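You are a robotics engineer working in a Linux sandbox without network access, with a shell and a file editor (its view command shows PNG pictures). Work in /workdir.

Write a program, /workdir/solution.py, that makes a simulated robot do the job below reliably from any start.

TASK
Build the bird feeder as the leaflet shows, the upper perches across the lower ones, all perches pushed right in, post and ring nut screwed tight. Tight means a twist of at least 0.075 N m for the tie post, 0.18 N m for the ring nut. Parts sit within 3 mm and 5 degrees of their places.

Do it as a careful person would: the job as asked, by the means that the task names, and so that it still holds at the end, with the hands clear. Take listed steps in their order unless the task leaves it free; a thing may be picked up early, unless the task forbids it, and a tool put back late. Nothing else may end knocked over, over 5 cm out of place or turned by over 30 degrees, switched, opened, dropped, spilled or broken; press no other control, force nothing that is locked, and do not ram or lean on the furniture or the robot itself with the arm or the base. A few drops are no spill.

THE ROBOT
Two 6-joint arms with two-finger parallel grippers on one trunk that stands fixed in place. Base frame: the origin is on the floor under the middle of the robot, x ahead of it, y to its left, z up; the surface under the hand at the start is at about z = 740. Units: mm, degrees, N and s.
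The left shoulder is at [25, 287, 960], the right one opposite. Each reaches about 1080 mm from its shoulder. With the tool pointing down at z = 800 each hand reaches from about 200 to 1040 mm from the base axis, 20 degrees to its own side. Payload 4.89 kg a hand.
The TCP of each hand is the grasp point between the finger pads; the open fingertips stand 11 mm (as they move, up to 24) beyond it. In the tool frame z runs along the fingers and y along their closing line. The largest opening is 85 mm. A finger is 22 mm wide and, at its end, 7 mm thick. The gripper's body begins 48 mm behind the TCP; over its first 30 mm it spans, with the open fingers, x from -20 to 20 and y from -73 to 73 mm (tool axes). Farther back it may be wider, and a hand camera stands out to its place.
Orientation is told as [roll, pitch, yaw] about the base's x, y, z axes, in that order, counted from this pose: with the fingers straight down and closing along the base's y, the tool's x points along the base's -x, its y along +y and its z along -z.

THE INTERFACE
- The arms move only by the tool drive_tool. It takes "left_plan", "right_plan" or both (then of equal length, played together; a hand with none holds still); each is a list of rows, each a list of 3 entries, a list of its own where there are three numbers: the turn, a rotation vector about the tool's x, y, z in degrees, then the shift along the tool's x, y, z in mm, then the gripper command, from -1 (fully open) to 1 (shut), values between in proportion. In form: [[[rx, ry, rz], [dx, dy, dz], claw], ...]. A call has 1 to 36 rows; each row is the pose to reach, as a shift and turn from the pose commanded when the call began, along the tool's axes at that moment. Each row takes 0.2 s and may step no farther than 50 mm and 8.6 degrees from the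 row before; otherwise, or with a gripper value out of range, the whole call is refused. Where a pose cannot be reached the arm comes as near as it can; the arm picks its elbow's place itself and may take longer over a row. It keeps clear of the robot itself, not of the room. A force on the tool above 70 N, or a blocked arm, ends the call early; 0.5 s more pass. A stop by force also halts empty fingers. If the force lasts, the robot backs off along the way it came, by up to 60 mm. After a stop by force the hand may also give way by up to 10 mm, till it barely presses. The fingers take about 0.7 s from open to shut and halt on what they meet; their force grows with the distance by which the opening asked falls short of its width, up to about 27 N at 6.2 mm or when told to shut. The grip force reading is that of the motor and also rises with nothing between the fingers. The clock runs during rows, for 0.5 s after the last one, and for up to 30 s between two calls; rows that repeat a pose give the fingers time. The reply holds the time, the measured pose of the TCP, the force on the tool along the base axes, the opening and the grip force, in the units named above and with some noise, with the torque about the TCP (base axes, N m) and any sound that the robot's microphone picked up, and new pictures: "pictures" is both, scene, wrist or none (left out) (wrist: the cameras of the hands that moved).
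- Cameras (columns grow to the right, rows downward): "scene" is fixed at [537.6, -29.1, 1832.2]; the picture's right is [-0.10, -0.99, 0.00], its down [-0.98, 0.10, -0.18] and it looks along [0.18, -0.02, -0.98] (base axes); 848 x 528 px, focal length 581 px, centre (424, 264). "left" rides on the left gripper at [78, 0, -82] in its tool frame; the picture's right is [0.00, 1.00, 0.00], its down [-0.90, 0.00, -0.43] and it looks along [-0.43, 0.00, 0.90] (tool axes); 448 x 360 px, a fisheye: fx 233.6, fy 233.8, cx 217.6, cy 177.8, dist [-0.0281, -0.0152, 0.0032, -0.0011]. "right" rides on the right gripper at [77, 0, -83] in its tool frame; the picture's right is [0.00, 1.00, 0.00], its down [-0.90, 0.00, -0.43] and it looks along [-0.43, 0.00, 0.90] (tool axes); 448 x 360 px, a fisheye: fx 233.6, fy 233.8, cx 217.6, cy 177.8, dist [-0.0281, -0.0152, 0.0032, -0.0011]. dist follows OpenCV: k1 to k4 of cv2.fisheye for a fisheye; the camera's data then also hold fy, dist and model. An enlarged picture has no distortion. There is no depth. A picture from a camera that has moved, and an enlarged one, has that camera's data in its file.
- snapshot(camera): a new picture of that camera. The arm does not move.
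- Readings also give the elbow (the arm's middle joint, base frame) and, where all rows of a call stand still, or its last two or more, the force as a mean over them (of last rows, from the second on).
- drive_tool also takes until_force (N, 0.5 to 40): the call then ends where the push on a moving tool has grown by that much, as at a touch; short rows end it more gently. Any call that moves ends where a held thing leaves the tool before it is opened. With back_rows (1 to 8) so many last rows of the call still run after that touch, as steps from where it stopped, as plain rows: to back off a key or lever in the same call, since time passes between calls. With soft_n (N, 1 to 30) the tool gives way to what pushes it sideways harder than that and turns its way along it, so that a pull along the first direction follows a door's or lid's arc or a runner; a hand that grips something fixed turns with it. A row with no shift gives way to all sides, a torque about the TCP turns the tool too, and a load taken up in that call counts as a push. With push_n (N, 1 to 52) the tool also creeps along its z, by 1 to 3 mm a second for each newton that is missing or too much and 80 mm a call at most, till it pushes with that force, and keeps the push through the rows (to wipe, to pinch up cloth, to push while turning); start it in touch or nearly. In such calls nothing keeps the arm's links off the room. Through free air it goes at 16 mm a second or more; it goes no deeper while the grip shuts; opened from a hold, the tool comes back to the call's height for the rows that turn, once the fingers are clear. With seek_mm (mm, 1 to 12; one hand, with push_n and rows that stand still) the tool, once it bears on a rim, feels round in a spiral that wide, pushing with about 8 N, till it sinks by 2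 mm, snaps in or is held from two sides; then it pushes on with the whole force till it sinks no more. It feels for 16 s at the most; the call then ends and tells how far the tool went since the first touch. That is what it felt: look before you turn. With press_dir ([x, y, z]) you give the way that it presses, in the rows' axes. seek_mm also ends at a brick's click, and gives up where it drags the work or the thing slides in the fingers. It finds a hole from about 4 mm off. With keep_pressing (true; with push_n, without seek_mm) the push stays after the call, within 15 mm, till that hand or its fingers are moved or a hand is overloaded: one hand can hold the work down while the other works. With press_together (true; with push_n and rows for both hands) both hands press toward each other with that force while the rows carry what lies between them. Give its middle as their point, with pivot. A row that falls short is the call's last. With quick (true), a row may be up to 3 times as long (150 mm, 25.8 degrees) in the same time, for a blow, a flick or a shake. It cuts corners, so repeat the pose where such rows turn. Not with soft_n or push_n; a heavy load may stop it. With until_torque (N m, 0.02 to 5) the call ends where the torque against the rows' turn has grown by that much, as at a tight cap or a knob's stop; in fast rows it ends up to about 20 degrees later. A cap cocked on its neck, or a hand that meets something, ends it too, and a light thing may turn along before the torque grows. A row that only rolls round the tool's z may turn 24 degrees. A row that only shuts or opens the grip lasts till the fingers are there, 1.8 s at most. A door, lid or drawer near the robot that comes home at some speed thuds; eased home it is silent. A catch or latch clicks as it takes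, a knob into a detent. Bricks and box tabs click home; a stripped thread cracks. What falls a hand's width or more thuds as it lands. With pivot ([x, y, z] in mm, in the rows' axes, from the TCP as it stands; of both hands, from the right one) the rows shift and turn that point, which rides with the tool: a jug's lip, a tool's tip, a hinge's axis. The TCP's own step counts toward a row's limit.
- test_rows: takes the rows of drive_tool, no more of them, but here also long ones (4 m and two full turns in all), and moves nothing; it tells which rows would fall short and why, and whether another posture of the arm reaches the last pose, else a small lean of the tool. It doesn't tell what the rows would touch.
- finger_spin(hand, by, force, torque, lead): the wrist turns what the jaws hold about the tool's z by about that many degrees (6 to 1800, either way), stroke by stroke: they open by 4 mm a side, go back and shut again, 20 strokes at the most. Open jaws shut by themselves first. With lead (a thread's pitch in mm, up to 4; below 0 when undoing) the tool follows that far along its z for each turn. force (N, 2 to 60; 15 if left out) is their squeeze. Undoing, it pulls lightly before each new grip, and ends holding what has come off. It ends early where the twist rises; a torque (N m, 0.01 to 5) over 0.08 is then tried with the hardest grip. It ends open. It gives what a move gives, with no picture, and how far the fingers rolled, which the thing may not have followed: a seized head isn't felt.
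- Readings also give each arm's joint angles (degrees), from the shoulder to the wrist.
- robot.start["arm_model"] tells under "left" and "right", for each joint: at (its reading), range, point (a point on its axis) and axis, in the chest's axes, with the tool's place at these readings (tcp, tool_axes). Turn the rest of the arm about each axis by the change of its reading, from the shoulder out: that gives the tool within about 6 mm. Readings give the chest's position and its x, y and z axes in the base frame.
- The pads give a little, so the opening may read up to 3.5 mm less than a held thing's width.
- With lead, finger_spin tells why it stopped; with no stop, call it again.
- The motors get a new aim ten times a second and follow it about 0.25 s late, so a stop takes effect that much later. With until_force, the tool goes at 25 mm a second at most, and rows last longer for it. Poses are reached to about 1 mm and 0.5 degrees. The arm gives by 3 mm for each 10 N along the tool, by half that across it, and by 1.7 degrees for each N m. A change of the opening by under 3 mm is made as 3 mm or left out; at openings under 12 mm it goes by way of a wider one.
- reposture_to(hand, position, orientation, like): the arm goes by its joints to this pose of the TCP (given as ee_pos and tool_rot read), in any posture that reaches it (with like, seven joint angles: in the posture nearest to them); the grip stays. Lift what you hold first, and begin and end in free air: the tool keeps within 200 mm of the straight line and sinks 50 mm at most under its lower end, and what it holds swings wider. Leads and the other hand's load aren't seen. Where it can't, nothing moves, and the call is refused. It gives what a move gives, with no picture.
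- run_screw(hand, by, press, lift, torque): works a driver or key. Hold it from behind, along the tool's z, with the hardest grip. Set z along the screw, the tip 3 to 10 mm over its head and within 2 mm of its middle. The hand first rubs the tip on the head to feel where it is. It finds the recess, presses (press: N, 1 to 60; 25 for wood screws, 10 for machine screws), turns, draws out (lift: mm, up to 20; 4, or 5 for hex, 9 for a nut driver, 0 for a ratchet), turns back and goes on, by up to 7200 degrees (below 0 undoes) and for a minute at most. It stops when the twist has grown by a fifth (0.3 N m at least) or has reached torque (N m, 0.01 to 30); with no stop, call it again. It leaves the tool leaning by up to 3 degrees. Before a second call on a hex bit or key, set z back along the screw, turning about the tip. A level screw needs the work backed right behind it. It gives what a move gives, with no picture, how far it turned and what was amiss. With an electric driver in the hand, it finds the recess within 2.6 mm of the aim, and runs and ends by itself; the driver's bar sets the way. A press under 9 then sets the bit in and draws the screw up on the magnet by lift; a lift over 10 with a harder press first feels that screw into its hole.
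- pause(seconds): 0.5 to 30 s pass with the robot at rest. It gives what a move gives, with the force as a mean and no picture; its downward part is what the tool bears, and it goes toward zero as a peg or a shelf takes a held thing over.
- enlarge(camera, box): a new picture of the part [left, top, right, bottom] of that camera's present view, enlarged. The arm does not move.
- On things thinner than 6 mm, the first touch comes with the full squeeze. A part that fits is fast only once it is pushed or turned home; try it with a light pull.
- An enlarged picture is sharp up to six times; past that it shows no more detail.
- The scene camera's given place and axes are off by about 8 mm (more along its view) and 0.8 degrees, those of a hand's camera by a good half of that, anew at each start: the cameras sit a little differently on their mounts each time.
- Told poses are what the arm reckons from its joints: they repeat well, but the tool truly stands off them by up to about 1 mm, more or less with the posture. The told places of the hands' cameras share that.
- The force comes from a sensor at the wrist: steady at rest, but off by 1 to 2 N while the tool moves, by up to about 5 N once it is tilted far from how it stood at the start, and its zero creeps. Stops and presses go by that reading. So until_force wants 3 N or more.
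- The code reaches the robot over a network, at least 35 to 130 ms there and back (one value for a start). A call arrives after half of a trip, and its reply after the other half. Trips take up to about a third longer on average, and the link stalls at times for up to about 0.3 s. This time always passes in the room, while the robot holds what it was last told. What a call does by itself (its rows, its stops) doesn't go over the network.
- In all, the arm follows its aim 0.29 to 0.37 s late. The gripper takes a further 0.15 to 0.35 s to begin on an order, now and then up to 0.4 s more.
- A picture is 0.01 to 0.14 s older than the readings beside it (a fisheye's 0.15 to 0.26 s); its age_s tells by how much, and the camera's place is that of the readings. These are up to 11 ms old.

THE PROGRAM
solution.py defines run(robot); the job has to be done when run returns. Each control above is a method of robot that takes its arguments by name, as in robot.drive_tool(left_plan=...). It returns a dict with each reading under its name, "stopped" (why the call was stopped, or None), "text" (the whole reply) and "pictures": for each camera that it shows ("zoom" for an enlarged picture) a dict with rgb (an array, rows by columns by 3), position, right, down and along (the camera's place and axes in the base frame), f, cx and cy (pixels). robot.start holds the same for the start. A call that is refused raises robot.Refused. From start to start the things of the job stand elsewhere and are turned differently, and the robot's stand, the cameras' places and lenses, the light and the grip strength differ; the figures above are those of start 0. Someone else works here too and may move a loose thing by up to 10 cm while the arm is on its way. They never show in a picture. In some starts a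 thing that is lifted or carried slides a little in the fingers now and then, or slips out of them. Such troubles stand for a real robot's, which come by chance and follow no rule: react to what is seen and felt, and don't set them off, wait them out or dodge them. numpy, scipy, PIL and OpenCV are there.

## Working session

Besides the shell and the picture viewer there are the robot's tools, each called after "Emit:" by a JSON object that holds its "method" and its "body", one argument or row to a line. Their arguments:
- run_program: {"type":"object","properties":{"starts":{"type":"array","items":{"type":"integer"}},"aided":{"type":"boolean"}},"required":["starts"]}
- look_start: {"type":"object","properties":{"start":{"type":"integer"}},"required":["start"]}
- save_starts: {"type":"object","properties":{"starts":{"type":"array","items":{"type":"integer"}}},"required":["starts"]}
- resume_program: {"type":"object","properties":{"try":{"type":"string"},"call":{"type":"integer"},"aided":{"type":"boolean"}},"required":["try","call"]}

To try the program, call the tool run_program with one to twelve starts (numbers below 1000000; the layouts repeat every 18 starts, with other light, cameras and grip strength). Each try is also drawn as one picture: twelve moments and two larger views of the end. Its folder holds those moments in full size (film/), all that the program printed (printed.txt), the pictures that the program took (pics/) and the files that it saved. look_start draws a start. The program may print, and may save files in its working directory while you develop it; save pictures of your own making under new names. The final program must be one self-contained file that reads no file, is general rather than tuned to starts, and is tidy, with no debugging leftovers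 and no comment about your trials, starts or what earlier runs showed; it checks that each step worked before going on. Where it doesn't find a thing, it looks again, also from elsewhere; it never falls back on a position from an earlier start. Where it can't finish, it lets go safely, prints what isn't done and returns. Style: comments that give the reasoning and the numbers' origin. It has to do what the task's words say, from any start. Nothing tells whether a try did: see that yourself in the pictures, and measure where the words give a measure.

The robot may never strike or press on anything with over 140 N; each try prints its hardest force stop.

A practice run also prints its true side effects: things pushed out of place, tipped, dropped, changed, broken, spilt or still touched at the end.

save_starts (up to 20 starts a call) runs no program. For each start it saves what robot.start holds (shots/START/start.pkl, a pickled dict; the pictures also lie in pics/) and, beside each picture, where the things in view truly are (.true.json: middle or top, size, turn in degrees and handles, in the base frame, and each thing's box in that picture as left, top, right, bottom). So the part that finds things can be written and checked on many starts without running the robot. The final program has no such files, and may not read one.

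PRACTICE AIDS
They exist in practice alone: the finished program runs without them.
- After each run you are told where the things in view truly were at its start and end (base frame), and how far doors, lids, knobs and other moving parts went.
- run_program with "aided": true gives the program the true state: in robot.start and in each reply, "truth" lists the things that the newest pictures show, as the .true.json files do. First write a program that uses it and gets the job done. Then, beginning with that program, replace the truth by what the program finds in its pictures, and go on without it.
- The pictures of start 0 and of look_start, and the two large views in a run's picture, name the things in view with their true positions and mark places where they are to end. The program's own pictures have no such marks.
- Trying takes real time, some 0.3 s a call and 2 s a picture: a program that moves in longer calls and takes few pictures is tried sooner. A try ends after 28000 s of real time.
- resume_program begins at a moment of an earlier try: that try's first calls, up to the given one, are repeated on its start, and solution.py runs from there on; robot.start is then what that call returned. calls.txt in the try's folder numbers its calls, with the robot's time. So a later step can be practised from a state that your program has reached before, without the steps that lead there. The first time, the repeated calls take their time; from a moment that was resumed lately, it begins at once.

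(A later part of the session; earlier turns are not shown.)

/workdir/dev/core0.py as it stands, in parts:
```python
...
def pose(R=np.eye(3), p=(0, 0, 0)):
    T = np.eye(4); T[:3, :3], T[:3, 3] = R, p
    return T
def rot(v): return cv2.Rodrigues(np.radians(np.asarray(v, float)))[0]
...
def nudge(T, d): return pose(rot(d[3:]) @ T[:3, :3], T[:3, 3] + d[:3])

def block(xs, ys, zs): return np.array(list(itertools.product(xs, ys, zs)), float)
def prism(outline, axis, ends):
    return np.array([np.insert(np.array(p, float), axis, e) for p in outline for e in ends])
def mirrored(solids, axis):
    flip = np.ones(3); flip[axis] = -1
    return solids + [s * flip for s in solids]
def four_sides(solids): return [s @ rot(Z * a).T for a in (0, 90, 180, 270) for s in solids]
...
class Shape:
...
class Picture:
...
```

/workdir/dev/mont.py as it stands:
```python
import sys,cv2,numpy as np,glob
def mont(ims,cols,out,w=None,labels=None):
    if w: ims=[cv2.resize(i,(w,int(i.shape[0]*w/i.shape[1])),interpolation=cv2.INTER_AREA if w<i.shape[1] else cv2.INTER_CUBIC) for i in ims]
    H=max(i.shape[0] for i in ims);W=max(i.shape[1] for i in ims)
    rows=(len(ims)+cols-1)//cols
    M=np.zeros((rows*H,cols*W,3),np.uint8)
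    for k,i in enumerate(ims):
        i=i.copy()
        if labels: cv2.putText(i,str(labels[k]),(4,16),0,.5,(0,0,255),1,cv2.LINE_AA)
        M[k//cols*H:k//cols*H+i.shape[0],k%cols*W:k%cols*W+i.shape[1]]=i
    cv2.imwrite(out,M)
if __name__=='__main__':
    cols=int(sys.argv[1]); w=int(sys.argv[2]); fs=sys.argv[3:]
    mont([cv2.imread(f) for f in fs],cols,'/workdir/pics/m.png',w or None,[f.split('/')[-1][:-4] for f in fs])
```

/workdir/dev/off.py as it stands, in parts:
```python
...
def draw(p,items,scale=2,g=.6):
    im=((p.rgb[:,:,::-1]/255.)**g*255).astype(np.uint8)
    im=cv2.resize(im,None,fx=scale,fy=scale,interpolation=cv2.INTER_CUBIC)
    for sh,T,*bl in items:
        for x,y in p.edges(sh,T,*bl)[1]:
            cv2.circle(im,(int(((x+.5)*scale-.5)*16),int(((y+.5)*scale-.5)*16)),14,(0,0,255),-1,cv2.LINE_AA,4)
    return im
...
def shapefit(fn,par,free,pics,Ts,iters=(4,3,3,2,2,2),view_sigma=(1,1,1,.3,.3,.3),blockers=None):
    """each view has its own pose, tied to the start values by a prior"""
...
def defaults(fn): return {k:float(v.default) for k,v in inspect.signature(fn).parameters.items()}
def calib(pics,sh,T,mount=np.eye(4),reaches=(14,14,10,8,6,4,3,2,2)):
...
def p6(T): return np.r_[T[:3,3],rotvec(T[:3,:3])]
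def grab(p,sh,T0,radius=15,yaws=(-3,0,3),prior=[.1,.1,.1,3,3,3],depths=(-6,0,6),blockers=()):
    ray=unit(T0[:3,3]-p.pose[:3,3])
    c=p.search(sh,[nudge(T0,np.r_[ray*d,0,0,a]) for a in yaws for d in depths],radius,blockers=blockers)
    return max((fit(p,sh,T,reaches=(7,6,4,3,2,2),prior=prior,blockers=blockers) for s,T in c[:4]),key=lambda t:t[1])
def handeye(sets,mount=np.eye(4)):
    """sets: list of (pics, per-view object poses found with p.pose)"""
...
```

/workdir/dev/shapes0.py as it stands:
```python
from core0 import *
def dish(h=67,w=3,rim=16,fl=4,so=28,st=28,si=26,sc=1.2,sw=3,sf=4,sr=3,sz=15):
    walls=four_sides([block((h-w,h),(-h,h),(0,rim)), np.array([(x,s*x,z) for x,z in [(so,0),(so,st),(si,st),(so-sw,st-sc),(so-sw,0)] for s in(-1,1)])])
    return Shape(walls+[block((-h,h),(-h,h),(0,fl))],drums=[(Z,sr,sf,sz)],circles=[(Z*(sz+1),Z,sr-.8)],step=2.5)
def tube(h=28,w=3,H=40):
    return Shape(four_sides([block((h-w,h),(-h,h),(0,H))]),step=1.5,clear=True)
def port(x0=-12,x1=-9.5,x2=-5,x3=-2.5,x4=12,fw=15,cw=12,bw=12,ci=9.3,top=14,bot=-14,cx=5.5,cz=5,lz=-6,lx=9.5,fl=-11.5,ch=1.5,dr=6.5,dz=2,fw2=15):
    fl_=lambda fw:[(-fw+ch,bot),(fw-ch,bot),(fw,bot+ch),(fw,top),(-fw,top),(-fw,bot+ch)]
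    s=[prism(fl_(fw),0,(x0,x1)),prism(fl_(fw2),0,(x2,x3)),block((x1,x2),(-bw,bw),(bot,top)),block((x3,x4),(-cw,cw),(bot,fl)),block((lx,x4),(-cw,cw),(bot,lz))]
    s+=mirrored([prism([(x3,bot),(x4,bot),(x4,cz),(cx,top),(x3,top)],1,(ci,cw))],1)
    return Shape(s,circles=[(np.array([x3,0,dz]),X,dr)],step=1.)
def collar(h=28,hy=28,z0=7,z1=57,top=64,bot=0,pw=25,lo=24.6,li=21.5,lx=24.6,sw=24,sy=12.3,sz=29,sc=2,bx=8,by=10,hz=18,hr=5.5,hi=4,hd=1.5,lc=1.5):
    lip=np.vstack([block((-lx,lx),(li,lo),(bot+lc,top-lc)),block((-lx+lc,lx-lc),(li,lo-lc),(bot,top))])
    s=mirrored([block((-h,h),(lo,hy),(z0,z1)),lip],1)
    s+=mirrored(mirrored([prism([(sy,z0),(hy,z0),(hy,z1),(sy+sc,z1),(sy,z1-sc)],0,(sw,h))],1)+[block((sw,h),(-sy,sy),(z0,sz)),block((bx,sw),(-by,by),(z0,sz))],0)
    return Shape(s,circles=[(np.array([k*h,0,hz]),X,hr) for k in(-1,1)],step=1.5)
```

View /workdir/pics/m.png

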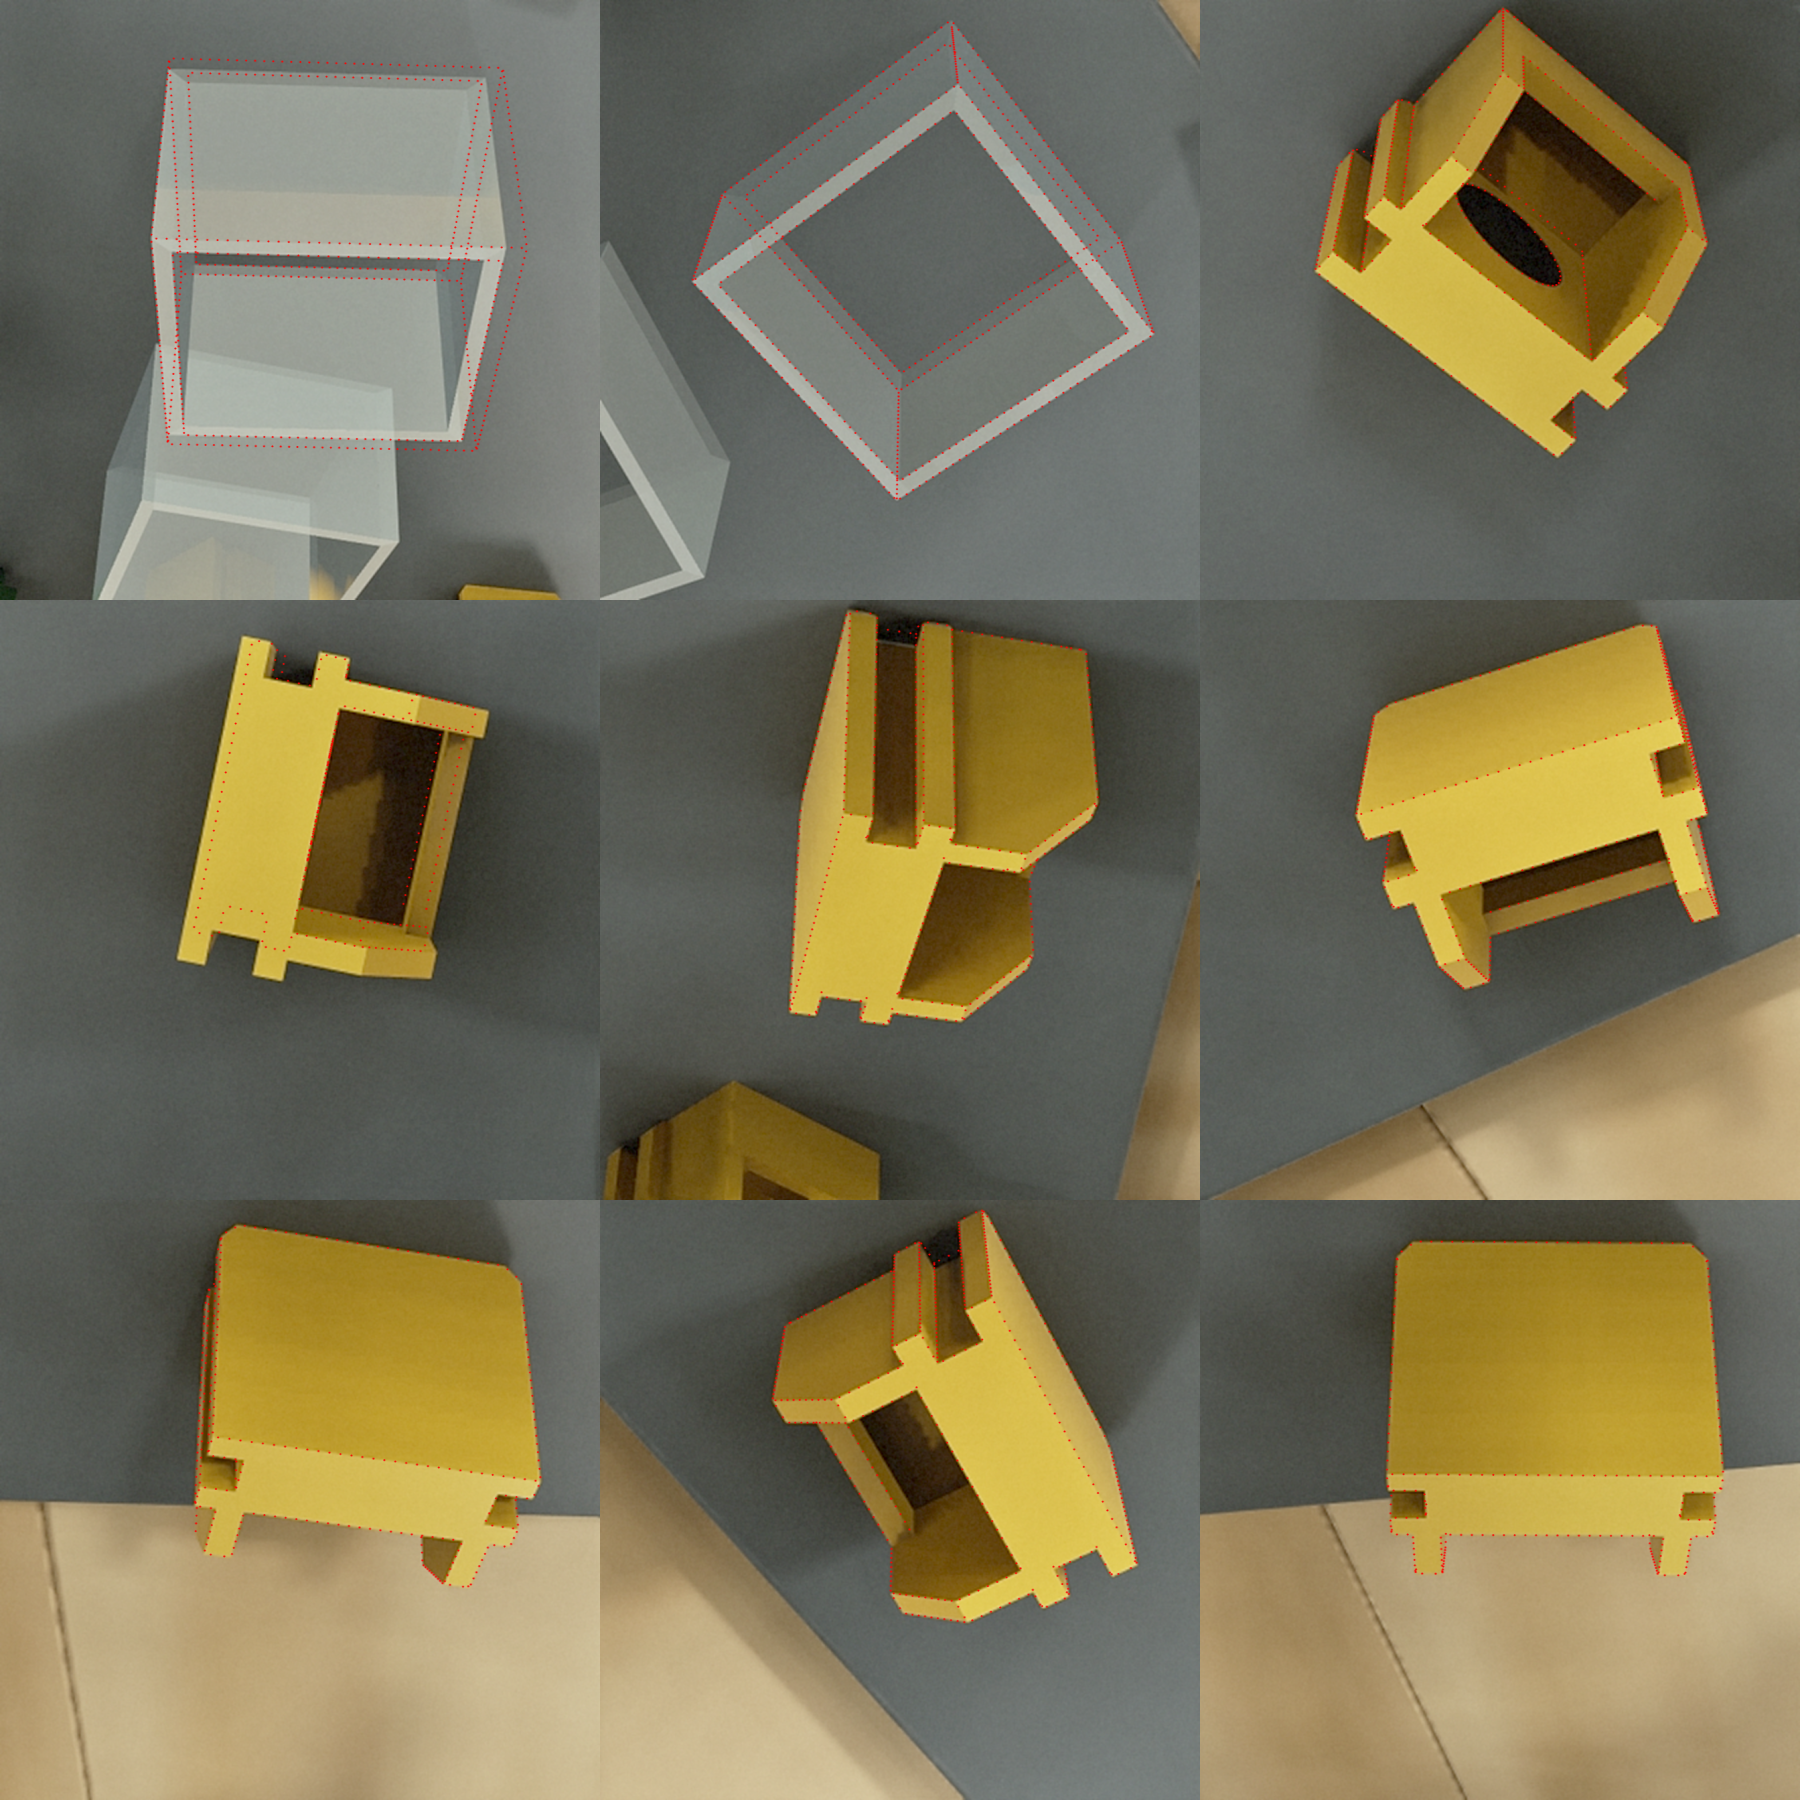

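```bash
cd /workdir; python3 - <<'EOF'
import re
s=open('dev/shapes0.py').read()
a=s.index('def dish'); b=s.index('def tube')
s=s[:a]+'''def dish(h=67,w=3,rim=16,fl=4,so=28,st=28,si=26,sc=1.2,sw=3,sf=12,sr=3,sz=24,tr=2.2,tz=25):
    side=lambda pts:np.array([(x,s*x,z) for x,z in pts for s in(-1,1)])
    walls=four_sides([side([(h,0),(h,rim),(h-w,rim),(h-w,0)]),side([(so,fl),(so,st),(si,st),(so-sw,st-sc),(so-sw,fl)])])
    return Shape(walls+[block((-h+w,h-w),(-h+w,h-w),(0,fl)),block((-so+sw,so-sw),(-so+sw,so-sw),(fl,sf))],drums=[(Z,sr,sf,sz)],circles=[(Z*tz,Z,tr),(Z*sf,Z,sr)],step=2.5)
'''+s[b:]
s=s.replace("x1=-9.5,x2=-5,x3=-2.5,x4=12,fw=15,cw=12,bw=12,ci=9.3,top=14,bot=-14,cx=5.5,cz=5,lz=-6,lx=9.5,fl=-11.5,ch=1.5,dr=6.5,dz=2","x1=-9.4,x2=-4.9,x3=-2.2,x4=11.8,fw=15,cw=13,bw=11.7,ci=10.4,top=14,bot=-13.6,cx=4.8,cz=6.4,lz=-3.6,lx=9.2,fl=-11,ch=1.7,dr=7,dz=0")
open('dev/shapes0.py','w').write(s)
EOF
cat > dev/o3.py <<'EOF'
from off import *
L=pickle.load(open('/workdir/runs/005_start0/log.pkl','rb'))
M=pickle.load(open('M0L.pkl','rb'))
sets=[];ims=[]
for fn,T0,ids,fixed in [(shapes0.dish,pose(rot(Z*-9),[792.5,3,739]),range(4,13),['h','st']),(shapes0.collar,pose(rot(Z*-30),[881.5,211,748]),range(20,26),['top','bot','pw','hi','hd','h']),
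  (shapes0.tube,pose(rot(Z*-2.16),[755.1,193.7,748]),range(13,20),['h']),(shapes0.port,pose(rot(Z*78.6),[700.7,374.8,761.2]),range(26,34),['x0','top','fw'])]:
    sh=fn()
    pics=[Picture(L[i]['pic'],M) for i in ids]
    par=defaults(fn)
    T0=calib(pics,sh,T0,M,reaches=(8,6,4,3))[0] if 0 else T0
    par,Ts=shapefit(fn,par,[k for k in par if k not in fixed],pics,[T0]*len(pics),iters=(12,10,8,6,4,3,2,2),view_sigma=(.3,.3,.3,.2,.2,.2))
    sh=fn(**par); sets.append((pics,Ts))
    ims+=[draw(p,[(sh,T)]) for p,T in zip(pics,Ts)]
M,O=handeye(sets)
print([p6(o) for o in O])
mont([ims[i] for i in (3,7,8,9,10,11,12,13,14)],3,'/workdir/pics/m.png',640)
EOF
cd dev; time python3 o3.py
```

```text
w=3.27(0.03) rim=16.53(0.05) fl=2.35(0.08) so=27.75(0.02) si=25.69(0.02) sc=1.20(0.05) sw=3.01(0.03) sf=17.74(0.10) sr=2.80(0.04) sz=24.00(0.58) tr=3.02(0.06) tz=25.32(0.26) score 0.46513758591713866
hy=27.63(0.02) z0=8.17(0.11) z1=55.96(0.05) lo=24.47(0.03) li=21.52(0.03) lx=24.62(0.09) sw=23.91(0.03) sy=11.95(0.02) sz=28.16(0.07) sc=1.99(0.06) bx=8.92(0.04) by=9.99(0.03) hz=18.08(0.14) hr=5.48(0.10) lc=0.98(0.05) score 0.47357564740256824
w=3.09(0.01) H=39.90(0.04) score 0.6516435662623071
x1=-9.40(0.02) x2=-4.93(0.02) x3=-2.12(0.01) x4=11.82(0.02) cw=13.02(0.01) bw=11.73(0.02) ci=10.42(0.01) bot=-13.53(0.04) cx=4.82(0.03) cz=6.40(0.05) lz=-3.51(0.07) lx=9.23(0.03) fl=-10.97(0.57) ch=1.82(0.07) dr=6.91(0.08) dz=-0.10(0.11) fw2=15.01(0.02) score 0.7389771519968473
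mount [-2.61  6.89  4.33 -0.49 -0.34 -0.19]
[[ 0.81 -0.11 -0.15 -0.03 -0.06  0.03]
 [-0.27  0.49  0.32  0.   -0.19  0.01]
 [ 0.43 -0.13 -0.08  0.04  0.09 -0.04]
 [ 0.05 -0.25 -0.39 -0.26  0.28 -0.08]
 [-0.05 -0.35 -0.29 -0.1   0.01 -0.11]
 [ 0.55  0.7  -0.04 -0.23 -0.07  0.01]
 [-0.15 -0.31  0.4   0.19 -0.07 -0.1 ]
 [-0.54 -0.08 -0.14  0.   -0.27  0.01]
 [-0.56  0.44  0.55  0.48  0.33  0.32]
 [ 0.19 -0.2   0.26 -0.08  0.01  0.23]
 [-0.18  0.48  0.14 -0.13 -0.05 -0.12]
 [-0.06 -0.52 -0.15 -0.13  0.17  0.14]
 [ 0.2   0.14 -0.48  0.32  0.   -0.14]
 [ 0.03 -0.03 -0.28 -0.   -0.09 -0.1 ]
 [-0.17  0.09  0.55  0.06 -0.05  0.  ]
 [-0.04 -0.14  0.39  0.02  0.12  0.09]
 [-0.28  0.   -0.21 -0.02  0.06 -0.02]
 [ 0.22 -0.29  0.22 -0.01 -0.16 -0.02]
 [-0.17  0.06 -0.1   0.02  0.25  0.03]
 [ 0.28  0.35  0.01 -0.05 -0.16 -0.03]
 [ 0.21  0.16 -0.18 -0.06 -0.05 -0.03]
 [-0.21 -0.11 -0.06  0.1  -0.05 -0.01]
 [-0.27 -0.12  0.04  0.04 -0.05 -0.01]
 [ 0.04  0.42 -0.07 -0.07 -0.14 -0.01]
 [ 0.16 -0.26  0.15 -0.01  0.06  0.01]
 [-0.2  -0.03 -0.05 -0.01  0.06 -0.04]
 [ 0.24 -0.01 -0.16 -0.06  0.06  0.01]
 [ 0.06  0.05 -0.02  0.13 -0.08  0.1 ]
 [ 0.11  0.12  0.12 -0.05  0.07  0.06]
 [-0.17 -0.1  -0.02  0.03  0.01 -0.12]]
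[array([792.92,   2.88, 738.89,   0.02,   0.02,  -9.11]), array([881.89, 210.56, 748.26,  -0.02,   0.06, -29.93]), array([755.32, 193.62, 748.11,  -0.06,   0.01,  -1.97]), array([700.69, 374.8 , 761.66,  -0.06,   0.02,  78.73])]
real	0m17.401s
user	0m19.047s
sys	0m0.363s
```

View /workdir/pics/m.png

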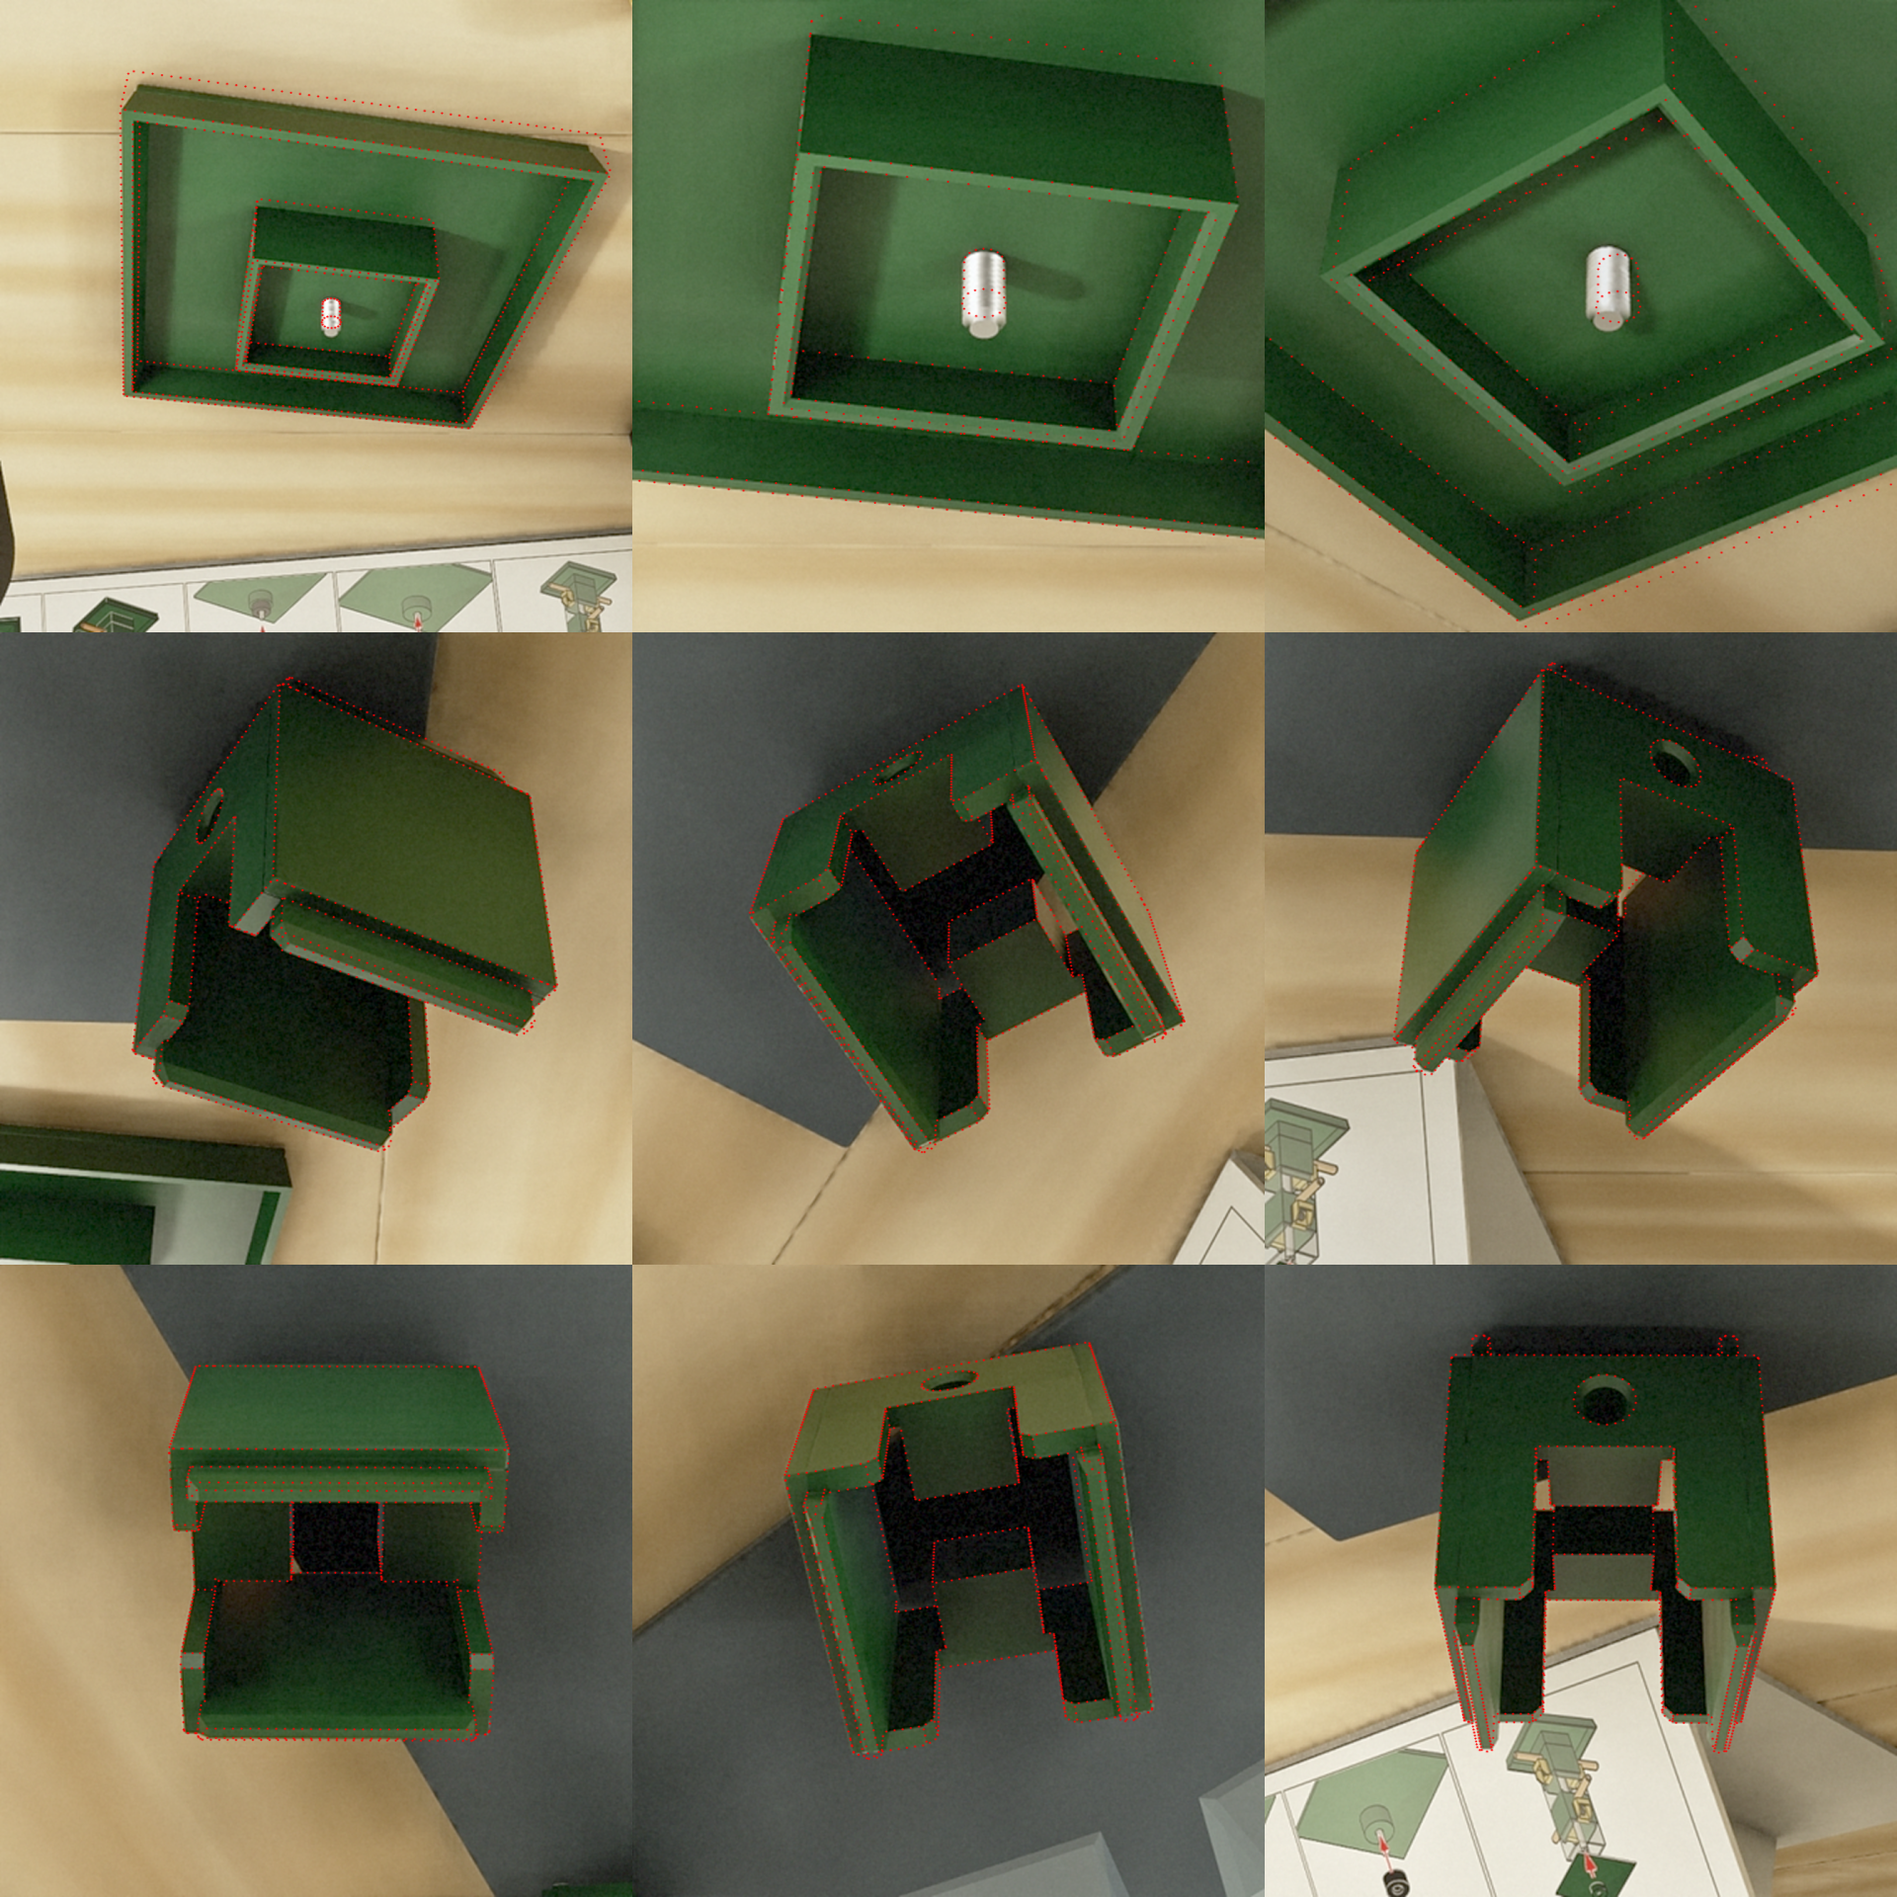

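```bash
cd /workdir; python3 - <<'EOF'
s=open('dev/shapes0.py').read()
a=s.index('def dish'); b=s.index('def tube')
s=s[:a]+'''def dish(h=67,w=3,rim=16.3,wb=5,fl=5.5,so=27.9,st=28,si=25.8,sc=1.2,sw=3,sf=18,sr=3,sz=26.5,tr=2,tz=28):
    side=lambda pts:np.array([(x,s*x,z) for x,z in pts for s in(-1,1)])
    walls=four_sides([side([(h,wb),(h,rim),(h-w,rim),(h-w,wb)]),side([(so,fl),(so,st),(si,st),(so-sw,st-sc),(so-sw,fl)])])
    return Shape(walls+[block((-h+w,h-w),(-h+w,h-w),(0,fl)),block((-so+sw,so-sw),(-so+sw,so-sw),(fl,sf))],drums=[(Z,sr,sf,sz)],circles=[(Z*tz,Z,tr),(Z*sf,Z,sr)],step=2.5)
'''+s[b:]
a=s.index('def collar')
s=s[:a]+'''def collar(h=28,hy=27.8,z0=8,z1=56,top=64,bot=0,lo=24.6,li=21.5,lx=24.6,sw=24,sy=12,sz=28,sc=2,bx=9,by=10,hz=18,hr=5.5,lc=1.5,lh=3,le=2):
    lip=np.vstack([block((-lx,lx),(li,lo),(bot+lh,top-lh)),block((-lx+le,lx-le),(li,lo-lc),(bot,top))])
    s=mirrored([block((-h,h),(lo,hy),(z0,z1)),lip],1)
    s+=mirrored(mirrored([prism([(sy,z0),(hy,z0),(hy,z1),(sy+sc,z1),(sy,z1-sc)],0,(sw,h))],1)+[block((sw,h),(-sy,sy),(z0,sz)),block((bx,sw),(-by,by),(z0,sz))],0)
    return Shape(s,circles=[(np.array([k*h,0,hz]),X,hr) for k in(-1,1)],step=1.5)
'''
open('dev/shapes0.py','w').write(s)
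EOF
cat > dev/o3.py <<'EOF'
from off import *
L=pickle.load(open('/workdir/runs/005_start0/log.pkl','rb'))
M=nudge(np.eye(4),np.array([-2.61,6.89,4.33,-0.49,-0.34,-0.19]))
sets=[];ims=[]
for fn,T0,ids,fixed in [(shapes0.dish,pose(rot(Z*-9.1),[792.9,2.9,739]),range(4,13),['st']),(shapes0.collar,pose(rot(Z*-30),[881.9,210.6,748.2]),range(20,26),['z1','bot']),
  (shapes0.tube,pose(rot(Z*-2.),[755.3,193.6,748.1]),range(13,20),['h']),(shapes0.port,pose(rot(Z*78.7),[700.7,374.8,761.6]),range(26,34),['x0','top','fw'])]:
    sh=fn()
    pics=[Picture(L[i]['pic'],M) for i in ids]
    par=defaults(fn)
    Ts=[grab(p,sh,T0,radius=2,yaws=(0,),depths=(0,),prior=[3,3,3,30,30,30])[0] for p in pics]
    par,Ts=shapefit(fn,par,[k for k in par if k not in fixed],pics,Ts,iters=(8,6,4,3,2,2),view_sigma=(.2,.2,.2,.2,.2,.2))
    sh=fn(**par); sets.append((pics,Ts))
    ims+=[draw(p,[(sh,T)]) for p,T in zip(pics,Ts)]
M,O=handeye(sets)
print([p6(o) for o in O])
mont([ims[i] for i in (3,7,8,9,11,14)],3,'/workdir/pics/m.png',640)
EOF
cd dev; time python3 o3.py | grep -v '^ \['
```

```text
h=66.94(0.03) w=3.05(0.03) rim=16.79(0.04) wb=6.60(0.13) fl=5.98(0.08) so=27.97(0.02) si=25.87(0.02) sc=1.15(0.04) sw=3.06(0.02) sf=17.99(0.07) sr=2.88(0.04) sz=26.50(0.58) tr=1.96(0.04) tz=29.97(0.07) score 0.494293647709972
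h=27.98(0.02) hy=27.77(0.02) z0=8.01(0.08) top=64.02(0.05) lo=24.64(0.03) li=21.57(0.03) lx=24.70(0.07) sw=23.95(0.03) sy=11.98(0.02) sz=28.05(0.06) sc=2.02(0.06) bx=8.96(0.04) by=10.03(0.03) hz=17.88(0.13) hr=5.56(0.10) lc=1.03(0.04) lh=2.95(0.08) le=2.16(0.14) score 0.5068133231313741
w=3.08(0.01) H=40.02(0.04) score 0.6516747456175795
x1=-9.41(0.02) x2=-4.94(0.02) x3=-2.13(0.01) x4=11.81(0.02) cw=13.00(0.01) bw=11.72(0.02) ci=10.40(0.01) bot=-13.55(0.04) cx=4.80(0.03) cz=6.39(0.05) lz=-3.54(0.07) lx=9.22(0.03) fl=-10.97(0.57) ch=1.82(0.07) dr=6.96(0.07) dz=-0.14(0.11) fw2=14.99(0.01) score 0.7375223305607614
mount [-2.62  7.33  3.75 -0.44 -0.34 -0.17]
[[ 0.19 -0.17  0.26 -0.1  -0.08  0.25]
[array([793.59,   2.55, 738.08,  -0.06,  -0.08,  -9.24]), array([882.1 , 210.35, 748.37,  -0.08,  -0.02, -29.94]), array([755.33, 193.62, 748.42,  -0.06,   0.01,  -1.98]), array([700.61, 374.73, 762.36,  -0.06,   0.08,  78.72])]
real	0m16.368s
user	0m17.485s
sys	0m0.416s
```

View /workdir/pics/m.png

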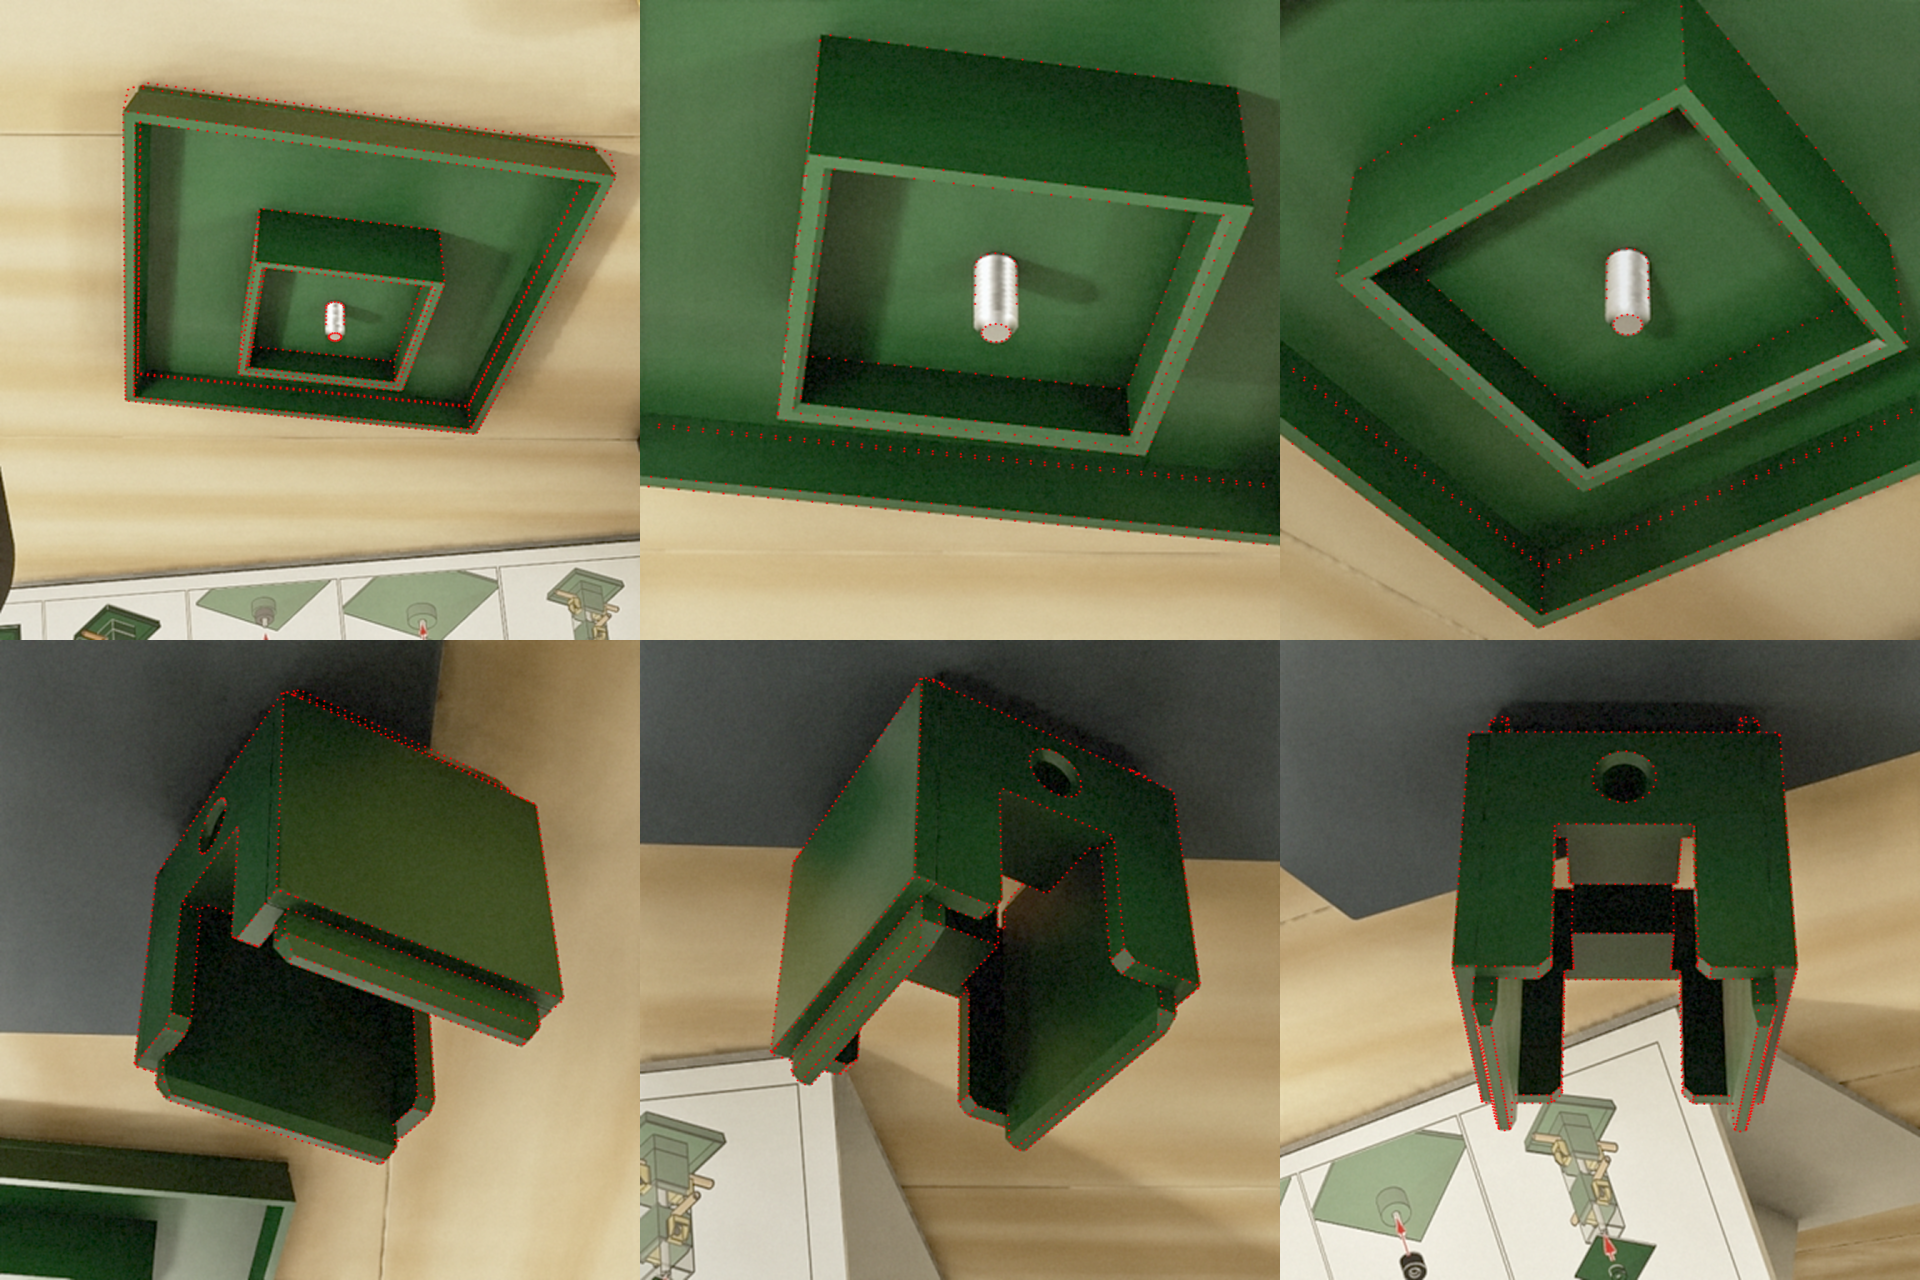

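```bash
cd /workdir; python3 - <<'EOF'
s=open('dev/shapes0.py').read()
a=s.index('def dish'); b=s.index('def tube')
s=s[:a]+'''def dish(h=67,w=3,rim=15,hb=65,wb=4,ib=62,fl=4,so=28,st=26,si=25.9,sc=1.15,sw=3,sf=16,sr=2.9,sz=26.5,tr=2,tz=28):
    side=lambda pts:np.array([(x,s*x,z) for x,z in pts for s in(-1,1)])
    walls=four_sides([side([(hb,fl),(h,rim),(h-w,rim),(ib,fl)]),side([(so,fl),(so,st),(si,st),(so-sw,st-sc),(so-sw,fl)])])
    return Shape(walls+[block((-hb,hb),(-hb,hb),(0,fl)),block((-so+sw,so-sw),(-so+sw,so-sw),(fl,sf))],drums=[(Z,sr,sf,sz)],circles=[(Z*tz,Z,tr),(Z*sf,Z,sr)],step=2.5)
def perch(r=6,t=4,a=-37.5,b=-21.5,c=37.5,ca=1.2,cc=1.2):
    return Shape(drums=[(X,r,b,c-cc),(X,t,a+ca,b)],circles=[(X*b,X,r),(X*a,X,t-ca),(X*c,X,r-cc)],step=1.5)
def nut(r=11,h=14,R=10,w=2,cz=26):
    return Shape(drums=[(Z,r,0,h)],circles=[(Z*0,Z,r),(Z*h,Z,r)],hoops=[(Z*cz,X,R,w)],step=1.)
def washer(r=11,h=9,i=3.5):
    return Shape(drums=[(Z,r,0,h)],circles=[(Z*0,Z,r),(Z*h,Z,r),(Z*h,Z,i)],step=1.)
def roof(h=58,z0=6,z1=9,t=16,z2=22,r=13,z3=36,i=3.5):
    return Shape([np.vstack([block((-h,h),(-h,h),(z0,z1)),block((-t,t),(-t,t),(z2,))])],drums=[(Z,r,z2,z3)],circles=[(Z*z3,Z,r),(Z*z3,Z,i),(Z*z2,Z,r)],step=2.)
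def post(r=6.5,z1=190,t=3,z2=232.5,z3=234,tr=2):
    return Shape(drums=[(Z,r,0,z1),(Z,t,z1,z2)],circles=[(Z*0,Z,r),(Z*z1,Z,r),(Z*z3,Z,tr)],step=2.)
'''+s[b:]
open('dev/shapes0.py','w').write(s)
EOF
cat > dev/o4.py <<'EOF'
from off import *
L=pickle.load(open('/workdir/runs/005_start0/log.pkl','rb'))
M=nudge(np.eye(4),np.array([-2.62,7.33,3.75,-0.44,-0.34,-0.17]))
fn=shapes0.dish; par=defaults(fn); sh=fn()
pics=[Picture(L[i]['pic'],M) for i in range(4,13)]
T0=pose(rot(Z*-9.2),[793.5,2.6,740])
Ts=[grab(p,sh,T0,radius=2,yaws=(0,),depths=(0,),prior=[3,3,3,30,30,30])[0] for p in pics]
par,Ts=shapefit(fn,par,[k for k in par if k not in ['st']],pics,Ts,iters=(6,4,3,2,2),view_sigma=(.2,.2,.2,.2,.2,.2))
sh=fn(**par)
ims=[draw(pics[3],[(sh,Ts[3])])]
Ml,O=handeye([(pics,Ts)]); print(p6(O[0]))
pics=[Picture(L[i]['pic']) for i in range(34,39)]
Ts=[grab(p,sh,T0,radius=20,depths=(-9,-6,-3,0,3,6,9),yaws=(-1,1))[0] for p in pics]
Mr,O=handeye([(pics,Ts)]); print(p6(O[0]))
pics=[Picture(L[i]['pic'],Mr) for i in range(39,42)]
fn=shapes0.perch; par=defaults(fn); sh=fn(); P=[];TT=[]
for k in range(4):
    for p in pics:
        T,s=grab(p,sh,pose(rot(Z*-85),[661+42*k,-253+4*k,762]),radius=4,yaws=(0,),depths=(0,),prior=[.1,.1,10,100,100,1]);P.append(p);TT.append(T); print(p6(T),s)
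par,TT=shapefit(fn,par,[k for k in par if k not in ['c']],P,TT,iters=(4,3,2,2),view_sigma=(1,1,.2,.2,.2,1))
sp=fn(**par)
ims+=[draw(p,[(sp,T) for T in TT[i::3]]) for i,p in enumerate(pics)]
fn=shapes0.roof; par=defaults(fn); sh=fn()
pics=[Picture(L[i]['pic'],Mr) for i in (62,63)]
Ts=[grab(p,sh,pose(rot(Z*9),[940,-342,740]),radius=6,yaws=(0,),depths=(0,),prior=[1,1,1,30,30,3])[0] for p in pics]
par,Ts=shapefit(fn,par,[k for k in par if k not in ['h']],pics,Ts,iters=(10,8,6,4,3,2,2),view_sigma=(1,1,1,.2,.2,.2)); print([p6(T) for T in Ts])
ims+=[draw(p,[(fn(**par),T)]) for p,T in zip(pics,Ts)]
mont(ims,3,'/workdir/pics/m.png',640)
EOF
cd dev; time python3 o4.py
```

```text
h=67.04(0.03) w=3.06(0.02) rim=14.92(0.04) hb=64.76(0.04) wb=4.00(0.58) ib=61.10(0.04) fl=3.75(0.06) so=28.03(0.02) si=25.93(0.02) sc=1.10(0.04) sw=3.08(0.02) sf=16.03(0.07) sr=2.92(0.03) sz=26.50(0.58) tr=1.96(0.04) tz=28.02(0.07) score 0.6109002762623577
mount [-2.65  7.33  3.43 -0.43 -0.38 -0.15]
[[-0.03 -0.03  0.15 -0.04 -0.08  0.19]
 [ 0.17 -0.27 -0.15  0.05  0.01 -0.05]
 [ 0.29  0.03 -0.11 -0.05 -0.12 -0.05]
 [ 0.13 -0.04 -0.17 -0.05 -0.02 -0.01]
 [-0.21  0.21  0.04  0.09 -0.03 -0.04]
 [-0.16  0.25 -0.02  0.14  0.01  0.15]
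 [-0.1  -0.06  0.23 -0.07  0.1  -0.07]
 [-0.04  0.31 -0.    0.02  0.08  0.02]
 [-0.03 -0.47  0.05 -0.1   0.05 -0.12]]
[793.52   2.39 740.01  -0.07  -0.01  -9.28]
mount [-0.41  1.68 -3.71  0.03 -0.16 -0.18]
[[ 0.35 -0.2   0.72 -0.09 -0.17  0.07]
 [-0.1  -0.03  0.06  0.04  0.02 -0.07]
 [-0.35 -0.03 -0.35 -0.07  0.33  0.11]
 [-0.14  0.2  -0.24  0.09 -0.06 -0.02]
 [ 0.26  0.06  0.04  0.03 -0.08 -0.09]]
[792.51   3.49 740.67  -0.1    0.03  -9.25]
[ 661.42 -253.28  761.92    0.07    0.08  -84.62] 0.6489634751971746
[ 661.42 -252.4   762.36    0.01    0.01  -84.73] 0.657590548053747
[ 662.13 -252.92  761.65    0.02    0.02  -84.62] 0.6115169502159731
[ 703.3  -248.45  762.03    0.05    0.05  -84.61] 0.6547683871421629
[ 703.44 -249.4   762.31    0.      0.    -84.83] 0.687998816762122
[ 704.46 -248.96  761.48    0.01    0.01  -84.74] 0.5420199871069877
[ 745.31 -244.55  762.01    0.06    0.07  -84.56] 0.6462893879155331
[ 745.27 -244.6   762.44    0.01    0.01  -84.7 ] 0.6980003445098749
[ 746.38 -245.05  761.59    0.01    0.01  -84.64] 0.5362413524913092
[ 787.4  -240.76  761.77    0.07    0.07  -84.45] 0.6578132194087717
[ 787.15 -240.61  762.37    0.01    0.01  -84.7 ] 0.6909558341663218
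[ 788.51 -241.17  761.56   -0.01   -0.01  -84.6 ] 0.4552164557515215
r=6.09(0.02) t=4.08(0.04) a=-37.97(0.13) b=-20.90(0.12) ca=1.74(0.25) cc=1.61(0.23) score 0.7062026714351017
z0=7.82(0.29) z1=8.14(0.28) t=16.06(0.13) z2=22.69(0.34) r=13.64(0.11) z3=35.65(0.30) i=3.43(0.16) score 0.585587197170208
[array([ 939.66, -342.43,  743.25,    0.51,    0.38,    9.08]), array([ 939.8 , -342.72,  742.77,    0.62,    0.13,    8.87])]
real	0m5.675s
user	0m6.474s
sys	0m0.120s
```

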